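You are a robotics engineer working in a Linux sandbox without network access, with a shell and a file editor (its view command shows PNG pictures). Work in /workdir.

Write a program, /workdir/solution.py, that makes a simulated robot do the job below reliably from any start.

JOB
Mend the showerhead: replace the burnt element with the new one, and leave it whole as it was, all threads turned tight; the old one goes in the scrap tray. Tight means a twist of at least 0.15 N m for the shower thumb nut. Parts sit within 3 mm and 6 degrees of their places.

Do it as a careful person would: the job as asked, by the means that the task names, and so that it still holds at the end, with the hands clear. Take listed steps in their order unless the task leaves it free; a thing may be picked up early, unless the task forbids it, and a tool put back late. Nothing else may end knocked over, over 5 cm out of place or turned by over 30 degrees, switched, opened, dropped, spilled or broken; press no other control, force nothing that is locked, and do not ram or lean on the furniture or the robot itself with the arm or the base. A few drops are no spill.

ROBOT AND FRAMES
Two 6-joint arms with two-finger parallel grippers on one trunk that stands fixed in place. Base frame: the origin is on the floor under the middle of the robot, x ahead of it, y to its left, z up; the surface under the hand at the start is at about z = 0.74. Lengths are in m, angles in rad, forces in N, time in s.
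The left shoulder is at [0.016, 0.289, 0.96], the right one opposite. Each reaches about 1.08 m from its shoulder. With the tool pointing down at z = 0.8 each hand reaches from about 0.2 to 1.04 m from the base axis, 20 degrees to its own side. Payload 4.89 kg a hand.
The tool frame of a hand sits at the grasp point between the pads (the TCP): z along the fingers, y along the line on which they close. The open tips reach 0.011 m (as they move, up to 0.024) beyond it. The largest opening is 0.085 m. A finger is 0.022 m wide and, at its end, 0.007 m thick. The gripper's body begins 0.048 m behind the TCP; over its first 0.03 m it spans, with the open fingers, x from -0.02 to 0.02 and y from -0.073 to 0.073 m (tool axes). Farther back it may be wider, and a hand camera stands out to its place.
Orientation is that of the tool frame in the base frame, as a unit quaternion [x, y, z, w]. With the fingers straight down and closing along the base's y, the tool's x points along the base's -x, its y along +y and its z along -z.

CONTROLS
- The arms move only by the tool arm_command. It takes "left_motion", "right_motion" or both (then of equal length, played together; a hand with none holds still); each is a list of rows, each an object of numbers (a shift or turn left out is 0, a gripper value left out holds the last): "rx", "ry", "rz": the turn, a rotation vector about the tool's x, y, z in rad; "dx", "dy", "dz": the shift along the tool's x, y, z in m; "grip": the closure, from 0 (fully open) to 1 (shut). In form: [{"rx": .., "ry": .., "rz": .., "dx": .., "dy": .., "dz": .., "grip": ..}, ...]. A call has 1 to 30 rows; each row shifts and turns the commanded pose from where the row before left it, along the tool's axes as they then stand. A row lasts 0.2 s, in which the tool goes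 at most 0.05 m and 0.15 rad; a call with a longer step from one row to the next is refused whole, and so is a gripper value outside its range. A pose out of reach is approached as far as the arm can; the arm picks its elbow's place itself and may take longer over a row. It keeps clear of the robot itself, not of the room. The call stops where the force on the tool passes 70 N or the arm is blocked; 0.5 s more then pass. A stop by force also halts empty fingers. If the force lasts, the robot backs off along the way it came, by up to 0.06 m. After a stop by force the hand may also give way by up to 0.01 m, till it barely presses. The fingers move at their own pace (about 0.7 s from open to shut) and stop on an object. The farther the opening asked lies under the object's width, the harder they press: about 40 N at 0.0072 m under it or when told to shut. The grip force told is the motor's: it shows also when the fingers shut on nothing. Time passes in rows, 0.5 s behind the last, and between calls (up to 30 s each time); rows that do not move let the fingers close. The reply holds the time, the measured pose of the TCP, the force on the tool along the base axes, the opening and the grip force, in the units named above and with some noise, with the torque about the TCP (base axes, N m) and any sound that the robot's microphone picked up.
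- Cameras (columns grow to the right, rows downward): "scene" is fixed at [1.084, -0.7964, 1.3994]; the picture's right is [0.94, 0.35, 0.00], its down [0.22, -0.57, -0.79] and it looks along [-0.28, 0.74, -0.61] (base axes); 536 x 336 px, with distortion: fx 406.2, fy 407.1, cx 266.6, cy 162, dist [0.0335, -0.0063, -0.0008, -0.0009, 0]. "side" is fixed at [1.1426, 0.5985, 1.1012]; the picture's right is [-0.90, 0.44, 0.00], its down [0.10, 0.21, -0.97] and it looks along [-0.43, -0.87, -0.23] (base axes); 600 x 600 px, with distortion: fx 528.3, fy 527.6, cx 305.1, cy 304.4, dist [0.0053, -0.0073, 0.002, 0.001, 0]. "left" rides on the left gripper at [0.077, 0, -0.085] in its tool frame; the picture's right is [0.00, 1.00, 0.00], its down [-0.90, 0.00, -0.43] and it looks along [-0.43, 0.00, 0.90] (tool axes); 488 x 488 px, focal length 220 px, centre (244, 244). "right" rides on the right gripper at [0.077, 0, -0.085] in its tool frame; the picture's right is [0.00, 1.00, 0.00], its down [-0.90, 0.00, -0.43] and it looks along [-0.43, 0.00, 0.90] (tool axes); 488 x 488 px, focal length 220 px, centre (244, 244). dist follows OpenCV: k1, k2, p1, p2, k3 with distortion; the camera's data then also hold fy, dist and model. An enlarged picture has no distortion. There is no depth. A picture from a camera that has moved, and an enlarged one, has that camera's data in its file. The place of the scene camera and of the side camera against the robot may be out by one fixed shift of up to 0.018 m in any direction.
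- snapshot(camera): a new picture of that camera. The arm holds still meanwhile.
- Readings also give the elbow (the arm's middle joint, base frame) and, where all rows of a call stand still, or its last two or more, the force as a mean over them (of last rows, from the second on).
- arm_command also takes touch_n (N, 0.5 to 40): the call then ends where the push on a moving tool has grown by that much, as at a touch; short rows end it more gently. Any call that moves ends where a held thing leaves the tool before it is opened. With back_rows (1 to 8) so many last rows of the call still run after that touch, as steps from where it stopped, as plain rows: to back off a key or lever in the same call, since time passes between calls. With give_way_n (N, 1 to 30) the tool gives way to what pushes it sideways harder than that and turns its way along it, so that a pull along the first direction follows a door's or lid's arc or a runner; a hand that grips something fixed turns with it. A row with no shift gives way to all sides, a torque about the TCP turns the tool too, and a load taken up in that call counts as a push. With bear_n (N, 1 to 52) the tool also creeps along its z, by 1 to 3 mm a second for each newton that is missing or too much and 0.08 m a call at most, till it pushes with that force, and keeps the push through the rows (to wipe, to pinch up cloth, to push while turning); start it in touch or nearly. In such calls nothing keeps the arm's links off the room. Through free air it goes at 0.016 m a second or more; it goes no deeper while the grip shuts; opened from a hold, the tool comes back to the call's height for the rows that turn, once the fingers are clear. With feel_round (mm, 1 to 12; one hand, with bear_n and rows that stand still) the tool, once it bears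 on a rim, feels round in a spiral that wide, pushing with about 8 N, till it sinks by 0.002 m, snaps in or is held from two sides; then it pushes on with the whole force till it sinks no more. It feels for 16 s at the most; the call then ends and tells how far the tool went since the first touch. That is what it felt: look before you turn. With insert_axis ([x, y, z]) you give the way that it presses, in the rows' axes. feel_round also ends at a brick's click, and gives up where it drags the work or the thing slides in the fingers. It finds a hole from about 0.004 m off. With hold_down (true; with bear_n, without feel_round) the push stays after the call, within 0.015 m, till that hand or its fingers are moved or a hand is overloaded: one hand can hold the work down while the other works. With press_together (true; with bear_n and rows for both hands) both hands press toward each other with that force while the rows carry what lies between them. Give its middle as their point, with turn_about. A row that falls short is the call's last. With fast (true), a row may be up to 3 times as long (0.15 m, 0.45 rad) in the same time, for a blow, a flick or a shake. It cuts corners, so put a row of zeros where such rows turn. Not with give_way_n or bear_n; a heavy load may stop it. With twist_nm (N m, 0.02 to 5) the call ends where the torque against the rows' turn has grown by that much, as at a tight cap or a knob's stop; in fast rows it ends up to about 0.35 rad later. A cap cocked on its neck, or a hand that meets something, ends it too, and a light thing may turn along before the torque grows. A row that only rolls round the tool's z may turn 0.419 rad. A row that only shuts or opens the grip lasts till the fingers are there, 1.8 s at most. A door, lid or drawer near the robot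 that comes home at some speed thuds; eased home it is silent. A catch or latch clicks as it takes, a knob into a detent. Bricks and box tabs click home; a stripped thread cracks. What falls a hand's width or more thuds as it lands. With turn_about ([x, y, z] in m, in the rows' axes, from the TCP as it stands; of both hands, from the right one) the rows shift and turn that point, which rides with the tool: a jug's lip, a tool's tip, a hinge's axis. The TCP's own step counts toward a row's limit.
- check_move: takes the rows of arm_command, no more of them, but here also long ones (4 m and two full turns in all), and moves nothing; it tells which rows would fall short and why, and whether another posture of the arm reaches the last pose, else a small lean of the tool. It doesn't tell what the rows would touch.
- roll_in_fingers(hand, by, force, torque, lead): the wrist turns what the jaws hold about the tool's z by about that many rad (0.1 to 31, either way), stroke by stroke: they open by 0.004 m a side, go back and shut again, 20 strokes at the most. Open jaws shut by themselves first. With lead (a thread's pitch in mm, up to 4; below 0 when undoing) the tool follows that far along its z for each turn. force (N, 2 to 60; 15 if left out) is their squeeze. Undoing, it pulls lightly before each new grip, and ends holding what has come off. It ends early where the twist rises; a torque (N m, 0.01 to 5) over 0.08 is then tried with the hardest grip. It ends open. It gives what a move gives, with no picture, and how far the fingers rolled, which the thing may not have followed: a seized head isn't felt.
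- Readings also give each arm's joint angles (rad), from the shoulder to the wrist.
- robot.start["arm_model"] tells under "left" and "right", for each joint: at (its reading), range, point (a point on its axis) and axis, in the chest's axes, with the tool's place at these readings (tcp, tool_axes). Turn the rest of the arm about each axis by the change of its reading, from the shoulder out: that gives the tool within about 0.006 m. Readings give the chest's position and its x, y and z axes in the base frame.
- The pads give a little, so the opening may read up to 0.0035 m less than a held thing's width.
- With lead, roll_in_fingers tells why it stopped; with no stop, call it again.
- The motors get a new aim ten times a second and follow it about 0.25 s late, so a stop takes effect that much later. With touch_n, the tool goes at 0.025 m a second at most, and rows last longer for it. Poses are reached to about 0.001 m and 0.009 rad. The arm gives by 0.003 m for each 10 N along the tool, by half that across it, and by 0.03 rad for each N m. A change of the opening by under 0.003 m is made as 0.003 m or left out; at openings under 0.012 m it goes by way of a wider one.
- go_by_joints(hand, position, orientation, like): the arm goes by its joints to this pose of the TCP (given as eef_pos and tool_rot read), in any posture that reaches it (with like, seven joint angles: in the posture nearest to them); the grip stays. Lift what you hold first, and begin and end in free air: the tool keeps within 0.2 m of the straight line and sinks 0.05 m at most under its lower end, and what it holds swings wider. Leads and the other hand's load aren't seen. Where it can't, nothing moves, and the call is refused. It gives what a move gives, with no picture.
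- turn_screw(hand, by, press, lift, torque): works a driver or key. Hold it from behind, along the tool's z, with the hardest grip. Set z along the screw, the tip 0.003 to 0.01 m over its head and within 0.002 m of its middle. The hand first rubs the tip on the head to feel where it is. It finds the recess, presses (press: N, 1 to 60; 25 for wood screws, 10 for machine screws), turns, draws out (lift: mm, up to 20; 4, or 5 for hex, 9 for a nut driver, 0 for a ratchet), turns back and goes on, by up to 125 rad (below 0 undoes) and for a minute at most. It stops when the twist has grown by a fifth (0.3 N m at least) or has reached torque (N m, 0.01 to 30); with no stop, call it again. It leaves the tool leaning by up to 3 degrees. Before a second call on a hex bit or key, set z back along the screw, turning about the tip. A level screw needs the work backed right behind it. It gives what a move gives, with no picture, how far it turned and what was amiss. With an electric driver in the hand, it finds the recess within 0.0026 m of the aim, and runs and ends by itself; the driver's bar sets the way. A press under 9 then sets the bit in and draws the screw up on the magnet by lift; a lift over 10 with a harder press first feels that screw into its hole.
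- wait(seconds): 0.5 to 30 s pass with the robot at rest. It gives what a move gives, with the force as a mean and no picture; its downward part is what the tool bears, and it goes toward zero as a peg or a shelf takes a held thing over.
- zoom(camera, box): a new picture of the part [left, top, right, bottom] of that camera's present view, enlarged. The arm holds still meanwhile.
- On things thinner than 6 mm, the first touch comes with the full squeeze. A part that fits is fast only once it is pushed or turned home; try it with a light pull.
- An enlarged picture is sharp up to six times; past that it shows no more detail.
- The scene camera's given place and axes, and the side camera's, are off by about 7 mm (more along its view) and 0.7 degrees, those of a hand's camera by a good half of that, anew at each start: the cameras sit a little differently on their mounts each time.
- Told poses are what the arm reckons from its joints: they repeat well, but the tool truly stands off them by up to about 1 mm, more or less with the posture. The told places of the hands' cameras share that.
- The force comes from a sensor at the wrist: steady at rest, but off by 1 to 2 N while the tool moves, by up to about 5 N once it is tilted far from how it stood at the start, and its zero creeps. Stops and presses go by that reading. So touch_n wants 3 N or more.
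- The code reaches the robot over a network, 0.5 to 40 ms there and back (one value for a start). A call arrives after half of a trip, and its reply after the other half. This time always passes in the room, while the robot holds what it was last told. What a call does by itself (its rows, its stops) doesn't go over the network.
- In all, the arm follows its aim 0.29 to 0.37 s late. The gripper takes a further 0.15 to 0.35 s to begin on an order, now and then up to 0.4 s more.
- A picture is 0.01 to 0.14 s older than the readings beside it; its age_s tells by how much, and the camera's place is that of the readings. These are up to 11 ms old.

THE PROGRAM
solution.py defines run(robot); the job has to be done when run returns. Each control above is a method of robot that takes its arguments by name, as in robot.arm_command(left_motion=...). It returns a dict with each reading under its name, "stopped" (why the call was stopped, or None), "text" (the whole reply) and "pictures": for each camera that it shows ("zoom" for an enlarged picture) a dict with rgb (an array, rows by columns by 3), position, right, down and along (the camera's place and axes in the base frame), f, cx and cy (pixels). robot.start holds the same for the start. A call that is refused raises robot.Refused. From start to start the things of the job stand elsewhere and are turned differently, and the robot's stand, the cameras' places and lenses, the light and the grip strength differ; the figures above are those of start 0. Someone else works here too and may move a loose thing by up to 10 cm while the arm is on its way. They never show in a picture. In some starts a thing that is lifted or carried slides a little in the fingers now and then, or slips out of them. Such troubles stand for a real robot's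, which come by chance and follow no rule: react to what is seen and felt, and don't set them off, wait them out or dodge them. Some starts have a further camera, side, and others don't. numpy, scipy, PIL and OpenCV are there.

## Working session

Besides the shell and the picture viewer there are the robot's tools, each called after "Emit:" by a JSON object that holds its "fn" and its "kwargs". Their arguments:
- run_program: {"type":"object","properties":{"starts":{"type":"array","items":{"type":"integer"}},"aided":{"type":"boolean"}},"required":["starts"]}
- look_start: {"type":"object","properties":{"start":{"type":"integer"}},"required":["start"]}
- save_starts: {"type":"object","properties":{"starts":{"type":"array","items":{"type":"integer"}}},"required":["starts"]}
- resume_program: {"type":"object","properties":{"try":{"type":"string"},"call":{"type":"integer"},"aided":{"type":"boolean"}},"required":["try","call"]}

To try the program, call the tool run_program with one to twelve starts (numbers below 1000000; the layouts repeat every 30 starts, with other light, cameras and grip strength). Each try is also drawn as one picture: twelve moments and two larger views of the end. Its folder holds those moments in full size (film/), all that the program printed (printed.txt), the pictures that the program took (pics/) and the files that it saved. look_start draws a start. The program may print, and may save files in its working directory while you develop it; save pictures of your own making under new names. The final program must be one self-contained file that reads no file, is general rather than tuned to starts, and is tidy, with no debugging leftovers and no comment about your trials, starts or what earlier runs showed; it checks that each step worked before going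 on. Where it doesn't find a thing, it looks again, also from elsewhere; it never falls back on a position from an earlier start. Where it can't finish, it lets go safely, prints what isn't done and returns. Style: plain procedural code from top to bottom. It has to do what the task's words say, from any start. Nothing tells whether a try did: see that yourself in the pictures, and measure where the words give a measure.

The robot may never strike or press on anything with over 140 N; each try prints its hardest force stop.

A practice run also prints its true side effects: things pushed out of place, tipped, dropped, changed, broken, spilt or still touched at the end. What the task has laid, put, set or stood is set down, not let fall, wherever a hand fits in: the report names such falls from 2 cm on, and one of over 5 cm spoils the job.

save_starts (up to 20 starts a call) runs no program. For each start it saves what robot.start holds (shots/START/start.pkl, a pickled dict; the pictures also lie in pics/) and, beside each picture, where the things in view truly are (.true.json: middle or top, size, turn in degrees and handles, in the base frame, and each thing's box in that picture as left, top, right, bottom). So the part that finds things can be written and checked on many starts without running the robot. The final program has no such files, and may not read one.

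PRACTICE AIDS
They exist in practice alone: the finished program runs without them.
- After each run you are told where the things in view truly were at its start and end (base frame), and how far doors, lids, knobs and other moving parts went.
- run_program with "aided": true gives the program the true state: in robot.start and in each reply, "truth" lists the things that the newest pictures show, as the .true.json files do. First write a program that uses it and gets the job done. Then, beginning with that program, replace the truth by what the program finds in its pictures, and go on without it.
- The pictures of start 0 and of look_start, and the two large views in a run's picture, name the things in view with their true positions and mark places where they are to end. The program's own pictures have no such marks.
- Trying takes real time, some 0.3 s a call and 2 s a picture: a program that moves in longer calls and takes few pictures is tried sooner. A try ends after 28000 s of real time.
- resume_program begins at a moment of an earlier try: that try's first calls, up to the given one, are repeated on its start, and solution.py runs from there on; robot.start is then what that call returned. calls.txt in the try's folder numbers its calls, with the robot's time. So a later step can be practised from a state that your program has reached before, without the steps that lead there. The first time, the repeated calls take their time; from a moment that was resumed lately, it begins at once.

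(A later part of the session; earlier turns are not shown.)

```bash
cd /workdir; cat src/a_head.py src/b_see.py
```

```text
"""Mend the showerhead: take it apart, swap the element, build it up again, scrap the old one.

From the bottom, the rod in the body carries: element, heating chamber, water spreader, spray
rose, sealing washer and thumb nut.  The right hand does the repair; it presses on the nut while
turning it, which keeps the body from turning along.  The left hand takes the burnt element to
the scrap tray if that is too far for the right one.  Lengths are in m and angles in rad.
"""
import cv2
import numpy as np
from scipy.optimize import least_squares
from scipy.spatial import KDTree
from scipy.spatial.transform import Rotation


class Trouble(Exception):
    """A step went wrong; it may be tried again."""


# ---------------------------------------------------------------- the kit and the robot

def ring(radius, z, count=60, x=0.0, lobes=0.0):
    """Points and tangents of a level circle; lobes is the depth of twelve grip flutes."""
    a = np.arange(count) * 2 * np.pi / count
    r, slope = radius + lobes * np.cos(12 * a), -12 * lobes * np.sin(12 * a)
    c, s = np.cos(a), np.sin(a)
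    tangents = np.c_[slope * c - r * s, slope * s + r * c, 0 * a]
    return np.c_[x + r * c, r * s, z + 0 * a, tangents / np.linalg.norm(tangents, axis=1, keepdims=True)]


def rectangle(half_x, half_y, z):
    """Points and tangents of a level rectangle."""
    rows = []
    for side in (-1, 1):
        rows += [(x, side * half_y, z, 1, 0, 0) for x in np.arange(0.0006 - half_x, half_x, 0.0008)]
        rows += [(side * half_x, y, z, 0, 1, 0) for y in np.arange(0.0006 - half_y, half_y, 0.0008)]
    return np.array(rows)


# A shape stands on its origin, its foot.
#   seat    the height of its foot over the board when it is fitted
#   width   its size between the pads
#   tips    how far over its foot the finger tips take it
#   play    how far it may tilt and still slide down the rod
#   drop    how far over its seat it may come to a stop and still be let go
#   rings   edges that look the same however it is turned
#   keys    edges that repeat every `period`
#   sides   edges that help when it has fallen over
#   falls   tilt and twist of further ways in which it may come to lie
#   mark    radius and height of a pattern that tells one end from the other
#   solid   cylinders (radius, bottom, top) that hide what is behind them
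#   sure    the share of its edges that a picture must confirm
ELEMENT = dict(
    radius=0.023, height=0.033, seat=0.030, width=0.0225, tips=0.016, play=0.05, period=np.pi,
    falls=np.radians([(60, 90), (90, -45), (90, 45), (90, 90), (110, 90), (130, 0), (180, 0)]).tolist(),
    rings=np.r_[ring(0.009, 0.033), ring(0.0040, 0.033, 30)],
    keys=np.r_[rectangle(0.022, 0.0075, 0.005), ring(0.0034, 0.005, 24, 0.017), ring(0.0034, 0.005, 24, -0.017)],
    sides=np.concatenate([rectangle(0.022, 0.0075, z)[::3] for z in (0.0, 0.005)]
                         + [ring(0.012, z, 24) for z in (0.0075, 0.018, 0.028)]),
    solid=[(0.012, 0.005, 0.029), (0.009, 0.029, 0.033)])
SHAPES = {
    'new element': ELEMENT,
    'burnt element': ELEMENT,
    'chamber': dict(
        radius=0.0285, height=0.040, seat=0.030, width=0.057, tips=0.024, play=0.06, mark=(0.004, 0.040),
        rings=np.r_[ring(0.0281, 0.040, 90), ring(0.0285, 0.0, 90), ring(0.004, 0.040, 30)],
        solid=[(0.0285, 0.0, 0.040)]),
    'spreader': dict(
        radius=0.024, height=0.008, seat=0.070, width=0.047, tips=0.0015, play=0.1, mark=(0.0175, 0.008), sure=0.62,
        rings=np.r_[ring(0.024, 0.008, 90), ring(0.024, 0.0, 90), ring(0.0041, 0.008, 30)],
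        solid=[(0.024, 0.0, 0.008)]),
    'rose': dict(
        radius=0.058, height=0.064, seat=0.034, width=0.028, tips=0.0525, play=0.04,
        rings=np.r_[ring(0.058, 0.0, 90), ring(0.048, 0.051, 90), ring(0.014, 0.064, 40), ring(0.004, 0.064, 20)],
        solid=[(0.058, 0.0, 0.012), (0.052, 0.012, 0.03), (0.048, 0.03, 0.051), (0.014, 0.051, 0.064)]),
    'washer': dict(
        radius=0.0115, height=0.005, seat=0.098, width=0.023, tips=0.001, play=0.25, drop=0.011, sure=0.7,
        rings=np.r_[ring(0.0115, 0.005), ring(0.0115, 0.0), ring(0.0042, 0.005, 30)],
        solid=[(0.0115, 0.0, 0.005)]),
    'nut': dict(
        radius=0.015, height=0.016, seat=0.103, width=0.030, tips=0.002, play=0.11, mark=(0.0035, 0.0),
        period=np.pi / 6,
        rings=np.r_[ring(0.0138, 0.0147), ring(0.0142, 0.0013)],
        keys=np.r_[ring(0.0138, 0.0147, 144, lobes=0.0006), ring(0.0142, 0.0013, 144, lobes=0.0006)],
        sides=np.array([(x, y, z, 0, 0, 1) for x, y in ring(0.014, 0.0, 30)[:, :2] for z in (0.004, 0.007, 0.01)]),
        solid=[(0.0137, 0.001, 0.0146)]),
    'body': dict(
        radius=0.058, height=0.1087, seat=0.0, period=np.pi,
        rings=np.r_[ring(0.0582, 0.040, 120), ring(0.0542, 0.040, 120), ring(0.002, 0.1087, 24)],
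        keys=np.r_[ring(0.0018, 0.041, 16, 0.017), ring(0.0018, 0.041, 16, -0.017)],
        solid=[(0.058, 0.0, 0.03)]),
}
CORES = {name: np.concatenate([ring(share * radius, z, 12)[:, :3] for radius, bottom, top in shape['solid']
                               for z in np.linspace(bottom, top, 5)[1:-1] for share in (0.5, 0.85)])
         for name, shape in SHAPES.items()}                        # points inside each part
COVERS = ['chamber', 'spreader', 'rose', 'washer', 'nut']          # what sits over the element
HOLE_RINGS = ((0.021, 16), (0.028, 24), (0.035, 24), (0.042, 32))  # the rose's spray holes
HOLES = np.concatenate([ring(r, 0.051, n)[:, :3] for r, n in HOLE_RINGS])
TRAY_SIZE, TRAY_FLOOR, TRAY_RIM = (0.09, 0.11), 0.004, 0.022
THREAD, LEAD = 0.005, 0.001 / (2 * np.pi)     # the length of the nut's thread, and its advance per rad
TIGHT = 0.27                                  # N m, with a margin over the 0.15 that is asked
PUSH = 9.0                                    # N on the nut; its friction keeps the body from turning
BOARD_LEVEL = 0.748                           # roughly; it is measured by touch

BASES = {'left': np.array([0.06, 0.42]), 'right': np.array([0.06, -0.42])}
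RESTS = {'left': [0.5, 0.45, 1.12, 0.0, 0.0], 'right': [0.5, -0.45, 1.12, 0.0, 0.0]}
REACH = 0.875                                 # from an arm's base, with the tool pointing down
STRETCH = 0.8                                 # from the shoulder to the wrist, with the elbow a little bent
SIDEWAYS = -np.pi / 2                         # the working yaw; it keeps the camera off the leaflet
SWING = 2.8                                   # how far the wrist rolls either way from its middle
LEANS = (-0.55, 1.3)                          # how far the tool leans near the board; the camera is low at the first
GIVE = 0.0005                                 # how far the aim must sink for each newton of push
LOOKOUTS = ((0.76, -0.15), (0.76, -0.4), (0.7, 0.0))     # from where the right camera sees the board
UP = np.array([0.0, 0.0, 1.0])

# How far a fit may stray from its first guess: three shifts and three turns.
STANDING = np.array([0.02, 0.02, 1e-5, 1e-5, 1e-5, 0.3])
IN_HAND = np.array([0.005, 0.005, 0.003, 0.1, 0.1, 0.3])
LOOSELY = np.array([0.02, 0.02, 0.004, 0.02, 0.02, 0.3])


def spin(yaw):
    return Rotation.from_euler('z', yaw).as_matrix()


def yaw_of(axes):
    return np.arctan2(axes[1, 0], axes[0, 0])


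def wrapped(angle, period):
    return (angle + period / 2) % period - period / 2


def middle_of(name, foot, axes):
    return foot + axes[:, 2] * SHAPES[name]['height'] / 2


def depth_of(name, axes):
    """How far a part so turned reaches below its middle."""
    shape = SHAPES[name]
    return shape['solid'][0][0] * np.hypot(*axes[:2, 2]) + shape['height'] / 2 * abs(axes[2, 2])


def span_from(hand, place):
    return np.linalg.norm(place[..., :2] - BASES[hand], axis=-1)


def middle_yaw(hand, place):
    """The tool's yaw at which the wrist is in the middle of its range when the hand is over a place."""
    x, y = place[:2] - BASES[hand]
    return np.arctan2(y, x) + np.arcsin(0.134 / np.hypot(x, y)) * np.sign(BASES[hand][1])


def arm_line(hand, tcp, tool):
    """Points along the arm from its elbow to its wrist for a pose of the tool, and how far it is stretched."""
    shoulder, wrist = np.r_[BASES[hand], 0.96], tcp - 0.242 * tool[:, 2]
    ahead, aside, _ = spin(middle_yaw(hand, wrist)).T
    link = np.cross(aside, tool[:, 2])
    joint = wrist + 0.1 * link / np.linalg.norm(link)
    out, up = (joint - shoulder) @ ahead, joint[2] - shoulder[2]
    stretch = np.hypot(out, up)
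    slope = np.arctan2(up, out) + np.arccos(min((stretch ** 2 + 0.425 ** 2 - 0.392 ** 2) / (0.85 * stretch), 1))
    elbow = shoulder + 0.425 * (np.cos(slope) * ahead + np.sin(slope) * UP)
    corner = shoulder + out * ahead + up * UP
    return np.r_[np.linspace(elbow, corner, 8), np.linspace(corner, joint, 3)[1:], [wrist]], stretch


def in_reach(name, place, margin=0.0):
    """Whether the hands that have to take a part can do so at this place."""
    hands = BASES if name == 'burnt element' else ['right']
    return np.all([span_from(hand, place) < REACH - margin for hand in hands], 0)


def tip_reach(gap):
    """How far the finger tips stand beyond the TCP at this opening."""
    return np.sqrt(0.057 ** 2 - (gap / 2 - 0.005) ** 2) - 0.0325


# ---------------------------------------------------------------- measuring in a picture

def make_view(picture, fix, blockers=()):
    """A picture with its camera's corrected place; blockers tell which points lie in the hand."""
    axes = np.stack([picture[k] for k in ('right', 'down', 'along')], 1)
    return dict(picture=picture, rgb=picture['rgb'].astype(np.float32), blockers=list(blockers),
                eye=picture['position'] + axes @ fix[:3], axes=axes @ Rotation.from_rotvec(fix[3:]).as_matrix(),
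                f=picture['f'], centre=np.array([picture['cx'], picture['cy']]))


def project(view, points):
    local = (points - view['eye']) @ view['axes']
    return local[..., :2] / np.maximum(local[..., 2:], 1e-3) * view['f'] + view['centre']


def sample(image, pixels):
    """The image at a two-dimensional array of pixel places; zero outside it."""
    return cv2.remap(image, pixels.astype(np.float32), None, cv2.INTER_LINEAR)


def solid_blocker(name, foot, axes, margin):
    def inside(points):
        local = (points - foot) @ axes
        r, z = np.hypot(local[..., 0], local[..., 1]), local[..., 2]
        hit = np.zeros(r.shape, bool)
        for radius, bottom, top in SHAPES[name]['solid']:
            hit |= (r < radius + margin) & (z > bottom - margin) & (z < top + margin)
        return hit
    return inside


def finger_blocker(tcp, tool, gap):
    def inside(points):
        x, y, z = np.moveaxis(np.abs((points - tcp) @ tool + [0, 0, 1]), -1, 0)
        outer = gap / 2 + np.where(z < 1.008, 0.04, 0.011)
        return (x < 0.014) & (y > gap / 2 - 0.001) & (y < outer) & (z < 1.001 + tip_reach(gap))
    return inside


def in_sight(view, points, blockers):
    """Which of the points the camera sees past these blockers."""
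    sight = points[:, None] + (view['eye'] - points)[:, None] * np.linspace(0.006, 0.8, 70)[:, None]
    return ~np.any([inside(sight) for inside in blockers], (0, 2))


def facing_edges(view, name, edges, foot, axes):
    """Those edges of a shape that face the camera, their normals in the picture, and which of them nothing hides."""
    points = edges[:, :3] @ axes.T + foot
    pixels = project(view, points)
    tangents = project(view, points + 0.0002 * edges[:, 3:] @ axes.T) - pixels
    lengths = np.linalg.norm(tangents, axis=1) + 1e-9
    normals = tangents[:, ::-1] * [1, -1] / lengths[:, None]
    facing = (lengths > lengths.max() / 2) & in_sight(view, points, [solid_blocker(name, foot, axes, -0.0003)])
    framed = ((pixels > 5) & (pixels < np.array(view['rgb'].shape[1::-1]) - 6)).all(1)
    return edges[facing, :3], normals[facing], framed[facing] & in_sight(view, points[facing], view['blockers'])


def visible_edges(view, name, edges, foot, axes):
    points, normals, seen = facing_edges(view, name, edges, foot, axes)
    return points[seen], normals[seen]


def edge_strength(view, pixels, normals):
    """How steeply the picture changes across and along these normals at these pixel places."""
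    if 'slopes' not in view:
        image = cv2.GaussianBlur(np.log(view['rgb'] + 30), (0, 0), 1.8)
        gy, gx = np.gradient(image, axis=(0, 1))
        view['slopes'] = np.stack([(gx * gx).mean(2), (gx * gy).mean(2), (gy * gy).mean(2)], -1)
    xx, xy, yy = np.moveaxis(sample(view['slopes'], pixels), -1, 0)
    nx, ny = normals[..., 0], normals[..., 1]
    across = np.maximum(xx * nx * nx + 2 * xy * nx * ny + yy * ny * ny, 0)
    return np.sqrt(across), np.sqrt(np.maximum(xx + yy - across, 0))


def edge_score(view, pixels, normals, weights=None):
    """For each row of pixel places, how well the picture has edges there with these normals."""
    across, along = edge_strength(view, pixels, normals)
    return np.average((across - 1.5 * along) / (np.hypot(across, along) + 0.02), -1, weights)


def moved(foot, axes, change):
    return foot + change[:3], Rotation.from_rotvec(change[3:]).as_matrix() @ axes


def robust(misses):
    """Misses in pixels, with the large ones softened, weighted like a dozen independent ones."""
    return np.sign(misses) * np.sqrt(np.log1p((misses / 0.8) ** 2) * 12 / max(len(misses), 12))


def refine(view, name, edges, foot, axes, slack):
    """Pull a shape onto the nearest edges.  Gives its pose and the share of its edges that were met."""
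    image = cv2.GaussianBlur(np.log(view['rgb'] + 30), (0, 0), 0.9)
    change = np.zeros(6)
    for width in (4.0, 3.0, 2.0):
        pose = moved(foot, axes, change)
        points, normals = visible_edges(view, name, edges, *pose)
        if len(points) < 20:
            return foot, axes, 0.0
        pixels = project(view, points @ pose[1].T + pose[0])
        steps = np.arange(-2 * width, 2 * width + 0.1, 0.25)
        line = sample(image, pixels[:, None] + normals[:, None] * steps[:, None])
        slope = np.linalg.norm(line[:, 4:] - line[:, :-4], axis=2)
        peak = np.where((slope[:, 1:-1] >= slope[:, :-2]) & (slope[:, 1:-1] >= slope[:, 2:]), slope[:, 1:-1], 0)
        best = (np.sqrt(peak) * np.exp(-(steps[3:-3] / width) ** 2 / 2)).argmax(1)
        target = pixels + normals * steps[3:-3][best, None]
        strong = peak[np.arange(len(best)), best] > 0.025

        def misses(change):
            place, turn = moved(foot, axes, change)
            return ((project(view, points @ turn.T + place) - target) * normals).sum(1)

        change = least_squares(lambda x: np.r_[robust(misses(x)[strong]), x / slack], change,
                               x_scale=slack, max_nfev=12).x
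    across, along = edge_strength(view, target[None], normals)
    near = np.abs(misses(change)) < 0.0004 * view['f'] / np.linalg.norm(foot - view['eye'])
    return (*moved(foot, axes, change), np.mean(strong & near & (across > 2.5 * along)))


def best_turn(view, name, foot, axes):
    """The turn about its own axis at which a shape's keys meet the picture best."""
    shape, found = SHAPES[name], [(-1.0, 0.0)]
    for yaw in np.arange(-shape['period'] / 2, shape['period'] / 2, 0.035):
        turn = axes @ spin(yaw)
        points, normals = visible_edges(view, name, shape['keys'], foot, turn)
        if len(points) >= 12:
            score = edge_score(view, project(view, points @ turn.T + foot)[None], normals)[0]
            found.append((score * np.sqrt(len(points)), yaw))
    return axes @ spin(max(found)[1])


def best_shifts(view, name, edges, foot, axes, span, count):
    """The level shifts of up to span at which these edges meet the picture best."""
    points, normals = visible_edges(view, name, edges, foot, axes)
    if len(points) < 20:
        return []
    steps = np.arange(-span, span, max(2 * np.linalg.norm(foot - view['eye']) / view['f'], span / 45))
    shifts = np.stack(np.meshgrid(steps, steps, [0.0]), -1).reshape(-1, 3)
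    score = edge_score(view, project(view, points @ axes.T + foot + shifts[:, None]), normals)
    grid = score.reshape(len(steps), -1).astype(np.float32)
    peaks = np.flatnonzero(grid == cv2.dilate(grid, np.ones((5, 5))))
    return shifts[peaks[np.argsort(-score[peaks])[:count]]]


def fit_outline(view, name, foot, axes, span, slack):
    """Pose of a shape near the given one, and the share of its edges that the picture confirms."""
    shape, found = SHAPES[name], [(foot, axes, 0.0)]
    for lift in np.unique((np.arange(-3, 3.1, 1.5) * slack[2]).round(3)):
        for shift in best_shifts(view, name, shape['rings'], foot + lift * UP, axes, span, 3):
            place, turn, share = refine(view, name, shape['rings'], foot + lift * UP + shift, axes, slack)
            if 'keys' in shape:
                turn = best_turn(view, name, place, turn)
                edges = shape['keys'] if name == 'nut' else np.r_[shape['rings'], shape['keys']]
                place, turn, share = refine(view, name, edges, place, turn, slack)
            found.append((place, turn, share - 0.06 * (lift != 0)))
    return max(found, key=lambda fit: fit[2])


def outline(view, name, foot, axes):
    """The facing edges of a part in any pose, with the lines along which its sides turn away."""
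    shape, (x, y, _) = SHAPES[name], (view['eye'] - foot) @ axes
    edges = [shape['rings'][::2], shape.get('sides', np.zeros((0, 6)))]
    for radius, bottom, top in shape['solid']:
        for side in (-1, 1) if np.hypot(x, y) > 1.2 * radius else ():
            a = np.arctan2(y, x) + side * np.arccos(radius / np.hypot(x, y))
            edges.append([(radius * np.cos(a), radius * np.sin(a), z, 0, 0, 1)
                          for z in np.arange(bottom, top, shape['radius'] / 12)])
    return facing_edges(view, name, np.concatenate(edges), foot, axes)


def shrunk(view, point, pixel):
    """The view with pixels of at least that size at a point."""
    scale = min(np.linalg.norm(view['eye'] - point) / view['f'] / pixel, 1.0)
    small = dict(view, rgb=cv2.resize(view['rgb'], None, fx=scale, fy=scale, interpolation=cv2.INTER_AREA),
                 f=view['f'] * scale, centre=(view['centre'] + 0.5) * scale - 0.5)
    small.pop('slopes', None)
    return small


def tints(view):
    """A picture's colours, with their brightness counting little."""
    shade = np.log(cv2.GaussianBlur(view['rgb'], (0, 0), 1.5) + 20)
    return shade - 0.9 * shade.mean(2, keepdims=True)


def palette(view, name, foot, axes):
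    """The colours inside a part's outline."""
    return sample(tints(view), project(view, CORES[name] @ axes.T + foot)[None])[0]


def alike(colours, others):
    """Which of these colours are among the others."""
    return KDTree(others).query(colours, distance_upper_bound=0.08)[0] < 0.08


def best_pose(views, name, middle, axes, shifts, turns=np.zeros((1, 3))):
    """Of these changes to a part's pose, the one whose edges and colours suit best: its score, middle and axes."""
    half, score = SHAPES[name]['height'] / 2 * UP, 0.0
    turned = Rotation.from_rotvec(turns).as_matrix() @ axes

    def pixels_of(view, points):
        return project(view, (points - half) @ turned.transpose(0, 2, 1) + (middle + shifts)[:, None])

    for view in views:
        points, normals, seen = outline(view, name, middle - axes @ half, axes)
        if seen.sum() >= 15:
            points, normals = points[seen], normals[seen]
            rarity = 1 / (((normals @ normals.T) ** 8).mean(1) + 0.05)      # all directions count alike
            edges = edge_score(view, pixels_of(view, points), normals, rarity) * seen.mean()
            colour = sample(view['alike'], pixels_of(view, CORES[name][::5])).mean(-1)
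            score = score + edges * (0.2 + 0.8 * colour) / len(views)
    best = np.argmax(score)
    return np.max(score), middle + shifts[best], turned[best % len(turns)]


def fit_anyhow(views, name, place, span, colours):
    """Foot, axes and score of a part of these colours that lies in any way at a place, or on something there.

    The first view, from above, gives guesses; the others tell their heights and choose among them."""
    shape, eye = SHAPES[name], views[0]['eye']
    pixel = shape['radius'] / 24
    coarse, fine = ([shrunk(view, place + 0.03 * UP, size) for view in views] for size in (pixel, pixel / 2))
    for view in coarse + fine:
        view['alike'] = cv2.blur(alike(tints(view), colours).astype(np.float32), (3, 3))
    steps = np.arange(-span, span, 2 * pixel)
    level_shifts = np.stack(np.meshgrid(steps, steps, [0.0]), -1).reshape(-1, 3)
    guesses = []
    for tilt, twist in [(tilt, 0.0) for tilt in np.arange(0, 1.6, np.pi / 16)] + shape.get('falls', []):
        count = 32 if shape is ELEMENT else int(32 * np.sin(tilt)) + 1
        for heading in np.linspace(0, 2 * np.pi, count, endpoint=False):
            axes = spin(heading) @ Rotation.from_euler('x', tilt).as_matrix() @ spin(twist)
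            for lift in (0.0, 0.04, 0.08):
                middle = place + (eye - place) * (lift + depth_of(name, axes)) / (eye - place)[2]
                _, middle, _ = best_pose(coarse[:1], name, middle, axes, level_shifts)
                rises = np.arange(-0.02 if lift else -0.01, 0.03, 3 * pixel)[:, None]
                guesses.append(best_pose(coarse, name, middle, axes, rises * (eye - middle) / (eye - middle)[2]))
    chance = np.random.default_rng(0)
    slides = np.linspace(-7, 7, 29) * pixel    # along its axis, where like edges follow one another
    for count, size in ((24, 1.5), (16, 1.5), (12, 1.0), (8, 0.9), (6, 0.7), (4, 0.5), (4, 0.3), (2, 0.2)):
        shifts = chance.normal(0, size * pixel, (470, 3)) * [1, 1, 2]
        turns = np.r_[chance.normal(0, size * 0.06, shifts.shape), np.zeros((len(slides), 3))]
        guesses = [best_pose(fine if size < 1 else coarse, name, middle, axes,
                             np.r_[shifts, np.outer(slides, axes[:, 2])], turns)
                   for _, middle, axes in sorted(guesses, key=lambda guess: -guess[0])[:count]]
    score, middle, axes = max(guesses, key=lambda guess: guess[0])
    return middle - axes[:, 2] * shape['height'] / 2, axes, score


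def mark_strength(view, name, foot, axes):
    """How squarely the camera faces a part's marked end, and how much pattern it sees at the mark."""
    radius, z = SHAPES[name]['mark']
    points = np.array([ring(radius + off, z, 96)[:, :3] for off in (-0.0007, 0.0, 0.0007)]) @ axes.T + foot
    sight = view['eye'] - points.mean((0, 1))
    view = shrunk(view, foot, 0.00025)
    shade = np.log(view['rgb'] + 30)
    pattern = np.abs(cv2.GaussianBlur(shade, (0, 0), 1.0) - cv2.GaussianBlur(shade, (0, 0), 4.0)).mean(2)
    return sight @ axes[:, 2] / np.linalg.norm(sight) * (1 if z else -1), sample(pattern, project(view, points)).mean()


def right_way_round(views, name, foot, axes):
    """Of the two poses that give a part the same outline, the one that agrees with its mark."""
    poses = [(foot, axes), (foot + axes[:, 2] * SHAPES[name]['height'], axes * [1, -1, -1])]
    if 'mark' not in SHAPES[name]:
        return poses[0]
    _, strength, k = max((*mark_strength(view, name, *poses[k]), k) for view in views for k in (0, 1))
    return poses[k if strength > 0.035 else 1 - k]


def dark_dots(view):
    grey = cv2.GaussianBlur(view['rgb'].mean(2), (0, 0), 0.7)
    ground = cv2.morphologyEx(grey, cv2.MORPH_CLOSE, cv2.getStructuringElement(cv2.MORPH_ELLIPSE, (17, 17)))
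    dark = 1 - grey / (ground + 1)
    _, _, boxes, middles = cv2.connectedComponentsWithStats(((dark > 0.25) & (ground > 40)).astype(np.uint8))
    w, h, area = boxes[:, 2:].T
    return middles[(area >= 6) & (area <= 170) & (np.maximum(w, h) < 1.8 * np.minimum(w, h)) & (area > 0.6 * w * h)]


def fit_rose(view, foot, axes, span, slack):
    """Pose of the rose from its spray holes, the share of them found, and the pairs (hole, pixel)."""
    dots = dark_dots(view)
    if len(dots) < 20:
        return foot, axes, 0.0, None
    steps = np.arange(-span, span, 0.0008)
    shifts = np.stack(np.meshgrid(steps, steps), -1).reshape(-1, 2)
    eye = (view['eye'] - foot) @ axes - HOLES[0, 2] * UP
    rays = np.c_[(dots - view['centre']) / view['f'], np.ones(len(dots))] @ view['axes'].T @ axes
    best = (-1.0, None)
    for lift in np.unique((np.arange(-3, 3.1, 0.5) * slack[2]).round(3)):
        flat = eye[:2] + rays[:, :2] * (lift - eye[2]) / rays[:, 2:]
        middles = shifts + (eye[:2] - shifts) * lift / eye[2]
        radii = np.linalg.norm(flat - middles[:, None], axis=2)
        off = np.abs(radii[..., None] - [r for r, _ in HOLE_RINGS]).min(2)
        votes = np.exp(-(off / 0.0007) ** 2).sum(1)
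        if votes.max() > best[0]:
            best = (votes.max(), foot + axes @ np.r_[middles[votes.argmax()], lift])

    def pairs(place, turn, within):
        gaps = np.linalg.norm(project(view, HOLES @ turn.T + place)[:, None] - dots, axis=2)
        near = gaps.min(1) < within * view['f'] / np.linalg.norm(place - view['eye'])
        return HOLES[near], dots[gaps.argmin(1)[near]], near.sum() - 0.02 * gaps.min(1)[near].sum()

    foot = best[1]
    axes = max((axes @ spin(yaw) for yaw in np.arange(-np.pi / 8, np.pi / 8, 0.015)),
               key=lambda turn: pairs(foot, turn, 0.0015)[2])
    change = np.zeros(6)
    for within in (0.0025, 0.0015, 0.0006):
        holes, pixels, _ = pairs(*moved(foot, axes, change), within)

        def misses(change):
            place, turn = moved(foot, axes, change)
            return np.r_[3 * robust((project(view, holes @ turn.T + place) - pixels).ravel()), change / slack]

        change = least_squares(misses, change, x_scale=slack).x
    return (*moved(foot, axes, change), len(holes) / len(HOLES), (holes, pixels))


def rod_tip(view, body):
    """The foot of the brass rod, from its end that stands out of the rose, or None."""
    steps = np.arange(-0.006, 0.006, 0.0001)
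    points = body + np.stack(np.meshgrid(steps, steps, [0.105]), -1)[:, :, 0]
    shade = np.log(sample(cv2.GaussianBlur(view['rgb'], (0, 0), 1.0), project(view, points)) + 20)
    yellow = shade[..., 1] - shade[..., 2]
    brass = yellow > np.percentile(yellow, (30, 90)).mean()
    return np.r_[points[brass].mean(0)[:2], body[2]] if points[brass].std(0).max() < 0.0023 else None


def camera_fix(sightings, foot, axes):
    """The hand camera's error on its mount, from pictures of the resting rose at several wrist angles."""
    def misses(x):
        turn, place = spin(x[8]) @ axes, foot + [x[6], x[7], 0]
        off = [(project(make_view(picture, x[:6]), holes @ turn.T + place) - pixels).ravel()
               for picture, holes, pixels in sightings]
        return np.concatenate(off + [x[:3] / 0.008, x[3:6] / 0.012])

    result = least_squares(misses, np.zeros(9), x_scale=1e-3)
    return result.x[:6], foot + [*result.x[6:8], 0], np.sqrt(np.mean(result.fun ** 2))
```

```bash
cd /workdir; cat src/c_top.py src/d_move.py src/e_find.py
```

```text
# ---------------------------------------------------------------- the board, seen from above

CELL = 0.002
GRID = np.stack(np.meshgrid(np.arange(0.5, 1.1, CELL), np.arange(-0.8, 0.5, CELL), indexing='ij'), -1)


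def disc(radius):
    return cv2.getStructuringElement(cv2.MORPH_ELLIPSE, (2 * round(radius / CELL) + 1,) * 2)


def patches(mask, least):
    """The connected parts of a mask that cover at least that area, the largest first."""
    count, labels, boxes, _ = cv2.connectedComponentsWithStats(mask.astype(np.uint8), connectivity=4)
    order = sorted(range(1, count), key=lambda k: -boxes[k, 4])
    return [labels == k for k in order if boxes[k, 4] * CELL ** 2 >= least]


def hull_of(mask):
    mask = mask.astype(np.uint8)
    return cv2.fillConvexPoly(0 * mask, cv2.convexHull(cv2.findNonZero(mask)), 1)


def around(place, radius):
    return np.linalg.norm(GRID - place[:2], axis=2) < radius


def top_view(view, level):
    """The picture laid onto a level: its colours, and what of it the fingers leave in sight."""
    pixels = project(view, np.dstack([GRID, np.full(GRID.shape[:2], level)]))
    shade = np.log(sample(cv2.GaussianBlur(view['rgb'], (0, 0), 0.7), pixels) + 12)
    return shade, ((pixels > 3) & (pixels < view['centre'] * [1.98, 1.15])).all(2)


def read_board(view, level):
    """Masks of the bare wood and of the things that lie on it."""
    shade, seen = top_view(view, level)
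    tint = shade - shade.mean(2, keepdims=True)
    wood = np.median(tint[seen & (tint[..., 0] - tint[..., 2] > 0.2)], 0)
    gx, gy = np.gradient(cv2.GaussianBlur(shade, (0, 0), 0.8), axis=(0, 1))
    edges = np.sqrt((gx ** 2 + gy ** 2).mean(2))
    plain = seen & (np.linalg.norm(tint - wood, axis=2) < 0.6 * np.linalg.norm(wood)) & (edges < 0.06)
    plain = cv2.morphologyEx(plain.astype(np.uint8), cv2.MORPH_OPEN, disc(0.004))
    pieces = patches(plain, 0.003)
    if not pieces:
        raise Trouble('the repair board is not in view')
    board = hull_of(pieces[0])
    things = cv2.morphologyEx(board & ~np.any(pieces, 0), cv2.MORPH_OPEN, disc(0.008))
    return (board > 0) & (things == 0), things > 0


def read_changes(view, before, level):
    """Mask of what is new since an earlier picture from the same place; shadows do not count."""
    shade, seen = top_view(view, level)
    change = shade - top_view(before, level)[0]
    change -= np.median(change[seen], 0)
    new = seen & ((change.std(2) > 0.09) | (change.mean(2) > 0.3))
    return cv2.morphologyEx(new.astype(np.uint8), cv2.MORPH_CLOSE, disc(0.004)) > 0


def read_tray(view, level):
    """The middle of the red scrap tray, or None, and whether something lies in it."""
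    shade, seen = top_view(view, level + TRAY_RIM)
    red = seen & (shade[..., 0] - shade[..., 1] - 2 * np.maximum(shade[..., 1] - shade[..., 2], 0) > 0.3)
    for patch in patches(cv2.morphologyEx(red.astype(np.uint8), cv2.MORPH_CLOSE, disc(0.004)), 0.003):
        border = cv2.convexHull(GRID[patch].astype(np.float32))
        middle, size, _ = cv2.minAreaRect(border)
        if np.abs(np.sort(size) - TRAY_SIZE).max() < 0.015 and cv2.contourArea(border) > 0.88 * np.prod(size):
            return np.r_[middle, level], cv2.erode(hull_of(patch) & ~patch, disc(0.006)).any()
    return None, False


# ---------------------------------------------------------------- moving
# An aim is x, y, z, yaw and lean of a TCP; with no lean its fingers point straight down.

def call(job, control, **arguments):
    try:
        job['now'].update(getattr(job['robot'], control)(**arguments))
    except job['robot'].Refused as refusal:
        raise Trouble(f'{control} was refused: {refusal}')
    return job['now']


def tool_axes(aim):
    return spin(aim[3]) @ np.diag([-1.0, 1.0, -1.0]) @ Rotation.from_euler('y', aim[4]).as_matrix()


def pose(job, hand):
    now = job['now']
    return np.array(now[hand + '_eef_pos']), Rotation.from_quat(now[hand + '_tool_rot']).as_matrix()


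def gap_of(job, hand):
    return job['now'][hand + '_finger_gap']


def measured_aim(job, hand):
    tcp, tool = pose(job, hand)
    middle = middle_yaw(hand, tcp)
    return np.r_[tcp, middle + wrapped(yaw_of(-tool) - middle, 2 * np.pi), np.arcsin(tool[2, 0])]


def shifted(aim, x=0.0, y=0.0, z=0.0, yaw=0.0):
    return aim + [x, y, z, yaw, 0.0]


def plan_rows(start, legs, step, roll):
    """Rows along legs, each an aim or a finger opening, and the aim after each row."""
    rows, aims = [], [start]
    for leg in legs:
        if np.isscalar(leg):
            rows.append({'grip': float(np.clip(1 - leg / 0.085, 0, 1))})
            aims.append(aims[-1])
            continue
        way = leg - aims[-1]
        turn_step = roll if leg[4] == aims[-1][4] == 0 and np.linalg.norm(way[:3]) < 0.0015 else 0.14
        count = int(np.ceil(max(np.linalg.norm(way[:3]) / step, np.linalg.norm(way[3:]) / turn_step, 1)))
        for aim in np.linspace(aims[-1], leg, count + 1)[1:]:
            tool = tool_axes(aims[-1])
            row = np.r_[tool.T @ (aim - aims[-1])[:3], Rotation.from_matrix(tool.T @ tool_axes(aim)).as_rotvec()]
            rows.append(dict(zip(('dx', 'dy', 'dz', 'rx', 'ry', 'rz'), row.round(7).tolist())))
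            aims.append(aim)
    return rows, aims


def check_hold(job, hand):
    held = job['held']
    if not held or held['hand'] != hand:
        return
    slack = gap_of(job, hand) - SHAPES[held['name']]['width']
    if not -0.010 < slack < 0.002 or 'left the tool' in (job['now']['stopped'] or ''):
        job['held'] = None
        raise Trouble(f"the {held['name']} is not between the fingers")


def move(job, hand, *legs, step=0.04, roll=0.4, **guard):
    """Go along the legs.  With a guard (touch_n or twist_nm), tells whether that ended the move."""
    rows, aims = plan_rows(job['aim'][hand], legs, step, roll)
    for first in range(0, len(rows), 30):
        stopped = call(job, 'arm_command', **{hand + '_motion': rows[first:first + 30]}, **guard)['stopped']
        path, here = aims[first:first + 31], measured_aim(job, hand)
        job['aim'][hand] = path[-1]
        if stopped:
            line = np.linspace(path[:-1], path[1:], 50).reshape(-1, 5)
            job['aim'][hand] = line[np.linalg.norm((line - here) * [1, 1, 1, 0.1, 0.1], axis=1).argmin()]
            job['aim'][hand][2] = here[2]
        elif (np.abs(here - path[-1]) > [0.02, 0.02, 0.02, 0.1, 0.1]).any():
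            job['aim'][hand] = here
            raise Trouble(f'the {hand} hand does not reach that far')
        check_hold(job, hand)
        if stopped and not guard:
            raise Trouble(f'the {hand} hand was {stopped}')
        if stopped:
            return True
    return False


def settle(job, hand, aim):
    """Make a short move that ends exactly at the aim, whatever went before."""
    call(job, 'go_by_joints', hand=hand, position=aim[:3].tolist(), like=job['now'][hand + '_joint angles'],
         orientation=Rotation.from_matrix(tool_axes(aim)).as_quat().tolist())
    job['aim'][hand] = aim
    check_hold(job, hand)


def lower(job, hand, z, step=0.003):
    """Go down to z, or to where a touch is felt twice.  Gives the height reached."""
    goal, touch = np.r_[job['aim'][hand][:2], z, job['aim'][hand][3:]], np.inf
    while move(job, hand, goal, step=step, touch_n=5) and pose(job, hand)[0][2] < touch - 0.0007:
        touch = pose(job, hand)[0][2]
    return pose(job, hand)[0][2]


def push_of(job, hand):
    return job['now'][hand + '_contact_force'][2]


def press(job, force):
    """Let the right hand bear down with that force on what it grips."""
    for _ in range(4):
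        missing = force - (push_of(job, 'right') - job['held']['idle_push'])
        if abs(missing) < 2:
            return
        move(job, 'right', shifted(job['aim']['right'], z=-GIVE * min(missing, 10)), step=0.003)


def clear_height(job, lean=0.0):
    """The TCP height at which the fingers, or what they hold, pass over the showerhead."""
    held, below = job['held'], 0.031
    if held:
        middle = middle_of(held['name'], held['foot'], held['axes'])
        below = max(middle[2] + depth_of(held['name'], held['axes']), below)
    return job['level'] + 0.124 + below + 0.05 * abs(np.sin(lean))


def upright(aim):
    """The aim with no lean that has the wrist over the same place."""
    return np.r_[aim[:2] - 0.17 * tool_axes(aim)[:2, 2], aim[2:4], 0.0]


def rise(job, hand, step=0.04):
    """Go up to the clear height and let the tool hang straight."""
    aim = job['aim'][hand]
    if aim[2] < clear_height(job, aim[4]) - 0.001:
        move(job, hand, shifted(aim, z=clear_height(job, aim[4]) - aim[2]), step=step)
    if abs(aim[4]) > 0.02:
        move(job, hand, upright(job['aim'][hand]))


def gate(hand, y):
    """The aim, high over the board's near edge and on the hand's own side, by which it passes the leaflet."""
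    return np.r_[0.68, y if y * BASES[hand][1] > 0 else 0.0, RESTS[hand][2:]]


def rest(job, hand):
    """Take the hand up and back over the leaflet, out of the way."""
    home = np.array(RESTS[hand])
    if not np.allclose(job['aim'][hand], home):
        rise(job, hand)
        x, y = job['aim'][hand][:2]
        move(job, hand, *([gate(hand, y), home] if x > 0.6 else [np.r_[x, y, home[2:]], home]))


def travel(job, hand, place, yaw=SIDEWAYS, z=0.0, lean=0.0):
    """Bring the TCP over a place, at the clear height or at a greater z, by a way that is free."""
    rest(job, 'left' if hand == 'right' else 'right')
    rise(job, hand)
    goal = np.r_[place[:2], max(z, clear_height(job, lean)), yaw, lean]
    legs = [upright(goal), goal] if lean else [goal]
    if job['aim'][hand][0] < 0.6:
        legs.insert(0, gate(hand, goal[1]))
    if np.abs(goal - job['aim'][hand]).max() > 0.01:
        move(job, hand, *legs)
    settle(job, hand, goal)


# ---------------------------------------------------------------- finding things

def picture_view(job, hand, picture):
    """The view of a hand's camera, whose place is reckoned from the TCP so that the two agree."""
    tcp, tool = pose(job, hand)
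    picture = dict(picture, position=tcp + tool @ job['cameras'][hand]['eye'])
    return make_view(picture, job['fix'][hand], [finger_blocker(tcp, tool, gap_of(job, hand))])


def look_round(job, hand):
    return picture_view(job, hand, call(job, 'snapshot', camera=hand)['pictures'][hand])


def look_at(job, hand, point, radius):
    """An enlarged view of what lies within radius of a point."""
    tcp, tool = pose(job, hand)
    camera = job['cameras'][hand]
    local = ((point - tcp) @ tool - camera['eye']) @ camera['axes']
    size = 2 * camera['centre']
    half = np.clip(camera['f'] * radius / local[2], size[0] / 12, size[0] / 2)
    middle = np.clip(camera['centre'] + camera['f'] * local[:2] / local[2], half, size - half)
    box = np.r_[middle - half, middle + half].round().astype(int).tolist()
    return picture_view(job, hand, call(job, 'zoom', camera=hand, box=box)['pictures']['zoom'])


def colour_fits(view, name, foot, axes):
    """Tell apart loose parts that have like outlines, by the colour of their tops."""
    top = ring(0.0068, SHAPES[name]['height'] - 0.001, 24)[:, :3] @ axes.T + foot
    red, green, _ = np.median(sample(view['rgb'], project(view, top)[None])[0], 0)
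    bright = green > 1.3 * np.median(view['rgb'][..., 1])
    return {'washer': red > 1.6 * green, 'new element': bright, 'burnt element': not bright}.get(name, True)


def measure(job, hand, name, foot, axes, span, slack):
    """Look at a part that is within span of the given pose.  Gives its foot and axes, or None."""
    view = look_at(job, hand, middle_of(name, foot, axes), 1.25 * SHAPES[name]['radius'] + span + 0.006)
    if name == 'rose':
        foot, axes, share, _ = fit_rose(view, foot, axes, span, slack)
    else:
        foot, axes, share = fit_outline(view, name, foot, axes, span, slack)
    loose = foot[2] < job['level'] + 0.01 and name != 'body'
    if share < SHAPES[name].get('sure', 0.37) or loose and not colour_fits(view, name, foot, axes):
        return None
    if name != 'body' and not job['held']:
        job['palettes'][name] = palette(view, name, foot, axes)
    return right_way_round([view], name, foot, axes) if loose else (foot, axes)


def survey(job, lookout=LOOKOUTS[0]):
    """Look down on the whole board, and note what is bare of it and where the tray is.  Gives the view."""
    move(job, 'right', 0.085)
    travel(job, 'right', lookout, yaw=0.0, z=job['level'] + 0.41)
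    view = look_round(job, 'right')
    job['bare'], job['things'] = read_board(view, job['level'])
    job['surveys'][lookout] = view['picture']
    tray = read_tray(view, job['level'])[0]
    if tray is not None:
        job['tray'] = tray
    return view


def outline_on_board(view, name, foot, level):
    """Mask of the board that a standing part covers or hides."""
    shape, mask = SHAPES[name], np.zeros(GRID.shape[:2], bool)
    for radius, bottom, top in shape['solid'] + [(shape['radius'], 0.0, 0.04 if name == 'body' else 0.005)]:
        for z in foot[2] + np.linspace(bottom, top, 4):
            scale = (view['eye'][2] - level) / (view['eye'][2] - z)
            middle = view['eye'][:2] + (foot[:2] - view['eye'][:2]) * scale
            mask |= around(middle, radius * scale + 0.007)
    return mask


def candidates(job, name, lookout):
    """Places of things that could be this part, and whether they are new in this step; the likeliest first."""
    view = survey(job, lookout)
    known = np.zeros(GRID.shape[:2], bool) if job['tray'] is None else around(job['tray'], 0.06)
    for other, foot in job['places'].items():
        if other != name and not (name == 'body' and other in job['fitted']):
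            known |= outline_on_board(view, other, foot, job['level'])
    before = make_view(job['before'].get(lookout, view['picture']), job['fix']['right'])
    new = read_changes(view, before, job['level']) & ~job['bare']
    shape, found = SHAPES[name], []
    for cost, mask in ((0.0, new & ~known), (0.5, job['things'] & ~known), (1.0, new)):
        for patch in patches(cv2.morphologyEx(mask.astype(np.uint8), cv2.MORPH_OPEN, disc(0.006)), 0.0003):
            middle = np.r_[GRID[patch].mean(0), job['level']]
            middle += (view['eye'] - middle) * [1, 1, 0] * shape['height'] / 2 / (view['eye'][2] - job['level'])
            misfit = abs(np.log(np.sqrt(patch.sum() / np.pi) * CELL / (shape['radius'] + 0.006)))
            apart = all(np.linalg.norm(middle - place) > 0.02 for _, place, _ in found)
            if misfit < 0.8 and middle[0] > 0.58 and apart:
                found.append((cost + misfit, middle, new[patch].mean() > 0.1))
    return [candidate[1:] for candidate in sorted(found, key=lambda candidate: candidate[0])[:5]]


def search(job, name, inspect):
    """Inspect the last known place of a thing, then likely places seen from several viewpoints."""
    found = name in job['places'] and inspect(job['places'][name], 0.012)
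    for lookout in () if found else LOOKOUTS:
        for place, _ in candidates(job, name, lookout):
            found = inspect(place, 0.035)
            if found:
                return found
    return found


def hover(job, place, z=0.0):
    """Bring the right hand over a place, or as near to that as it may go."""
    base = BASES['right']
    x, y = base + (place[:2] - base) * min(REACH / span_from('right', place), 1.0)
    travel(job, 'right', (max(x, 0.64), y), z=z)


def seat_of(job, name):
    return job['places']['body'] + UP * SHAPES[name]['seat']


def measure_body(job, place, span):
    """Find the rod by the rose's holes or by the body's rim.  Gives the body's foot and axes, or None."""
    for mark in ('rose', 'body') if 'rose' in job['fitted'] else ('body', 'rose'):
        foot = np.r_[place[:2], job['level'] + SHAPES[mark]['seat']]
        found = measure(job, 'right', mark, foot, np.eye(3), span, STANDING if job['calibrated'] else LOOSELY)
        if found:
            job['places']['body'] = np.r_[found[0][:2], job['level']]
            job['places'].update({name: seat_of(job, name) for name in job['fitted']})
            return job['places']['body'], found[1]
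    return None


def look_for_body(job):
    def inspect(place, span):
        hover(job, place)
        return measure_body(job, place, span)
    return search(job, 'body', inspect)


def find_body(job):
    found = look_for_body(job)
    if not found:
        raise Trouble('the showerhead was not found')
    return found


def find_on_rod(job, name):
    """Gives the foot and axes of a part if it sits on its seat as the topmost one, else None."""
    found = look_for_body(job) and measure(job, 'right', name, seat_of(job, name), np.eye(3), 0.004, STANDING)
    if found:
        job['fitted'] = [other for other in job['fitted'] if other != name] + [name]
        job['places'][name] = found[0]
    return found


def inspect_anyhow(job, name, place, span):
    """Look at a place from above and from three sides.  Gives how well the part suits there, and its foot and axes."""
    others = [solid_blocker(other, foot, np.eye(3), 0.001) for other, foot in job['places'].items()
              if other != name and np.linalg.norm((foot - place)[:2]) < 0.1]
    views, place = [], np.r_[place[:2], job['level']]
    for x, y in ((0, 0), (0.12, 0), (0, 0.12), (-0.12, 0)):
        hover(job, place + [x, y - 0.077, 0], job['level'] + 0.21)
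        views.append(look_at(job, 'right', place + 0.05 * UP, SHAPES[name]['radius'] + span + 0.03))
        views[-1]['blockers'] += others
    foot, axes, score = fit_anyhow(views, name, place, span, job['palettes'][name])
    return score, right_way_round(views, name, foot, axes)


def find_fallen(job, name):
    """Look for a part that has fallen over, or onto or beside something.  Gives its foot and axes, or None."""
    best, found, visited, span = 0.2, None, [], 0.033
    for lookout in LOOKOUTS:
        seen = candidates(job, name, lookout)
        places = [(place, span, 1.0) for place, new in seen if new]
        if name in job['places']:
            places.append((job['places'][name], span, 1.0))
        places.append((job['places']['body'], max(0.065 - SHAPES[name]['radius'], span), 1.0))
        for place, width, weight in places + [(place, span, 0.6) for place, new in seen if not new]:
            if all(np.linalg.norm((place - other)[:2]) + width > covered + 0.012 for other, covered in visited):
                visited.append((place, width))
                score, fit = inspect_anyhow(job, name, place, width)
                if weight * score > best:
                    best, found = weight * score, fit
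            if best > 0.3:
                return found
    return found


def find_loose(job, name):
    """Find a part that is off the rod, wherever it has got to.  Gives its foot and axes."""
    def inspect(place, span):
        hover(job, place)
        return measure(job, 'right', name, np.r_[place[:2], job['level']], np.eye(3), span, STANDING)

    found = search(job, name, inspect) or name in job['palettes'] and find_fallen(job, name)
    if not found:
        raise Trouble(f'the {name} was not found')
    job['places'][name] = found[0]
    return found


def take_stock(job, name):
    """Look over the board before a part is taken, and find again any other that has been shifted."""
    survey(job)
    shifted_parts = [other for other, foot in job['places'].items() if other not in job['fitted'] + ['body', name]
                     and job['bare'][around(foot, SHAPES[other]['solid'][0][0])].mean() > 0.2]
    for other in shifted_parts:
        find_loose(job, other)
    if shifted_parts:
        survey(job)


def find_tray(job):
    """Look over the board from all sides; these pictures later show what has changed."""
    for lookout in LOOKOUTS[::-1]:
        survey(job, lookout)
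    if job['tray'] is None:
        raise Trouble('the scrap tray was not found')


def free_spot(job, name):
    """A place on the board for this part that leaves room for those still to come off the rod."""
    bare = job['bare'].copy()
    from_rod = np.linalg.norm(GRID - job['places']['body'][:2], axis=2)
    board = hull_of(bare)
    from_edge = cv2.distanceTransform(board, cv2.DIST_L2, 5) * CELL
    for part in sorted(set(job['fitted'] + [name]), key=lambda part: (-SHAPES[part]['radius'], part)):
        radius = max(SHAPES[part]['radius'], SHAPES[part]['width'] / 2 + 0.012)
        from_things = cv2.distanceTransform((bare | (board == 0)).astype(np.uint8), cv2.DIST_L2, 5) * CELL
        room = np.min([from_things - radius, 2 * (from_edge - radius), from_rod - 0.085 - radius], 0)
        stretch = np.maximum(span_from('right', GRID) - (REACH - 0.09), 0)
        merit = np.where(in_reach(part, GRID, 0.02), np.minimum(room, 0.045) - 0.03 * from_rod - 0.2 * stretch, -1)
        best = np.unravel_index(merit.argmax(), merit.shape)
        if part == name and room[best] > 0.005:
            return np.r_[GRID[best], job['level']]
        bare &= ~around(GRID[best], radius)
    raise Trouble(f'there is no room on the board for the {name}')
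```

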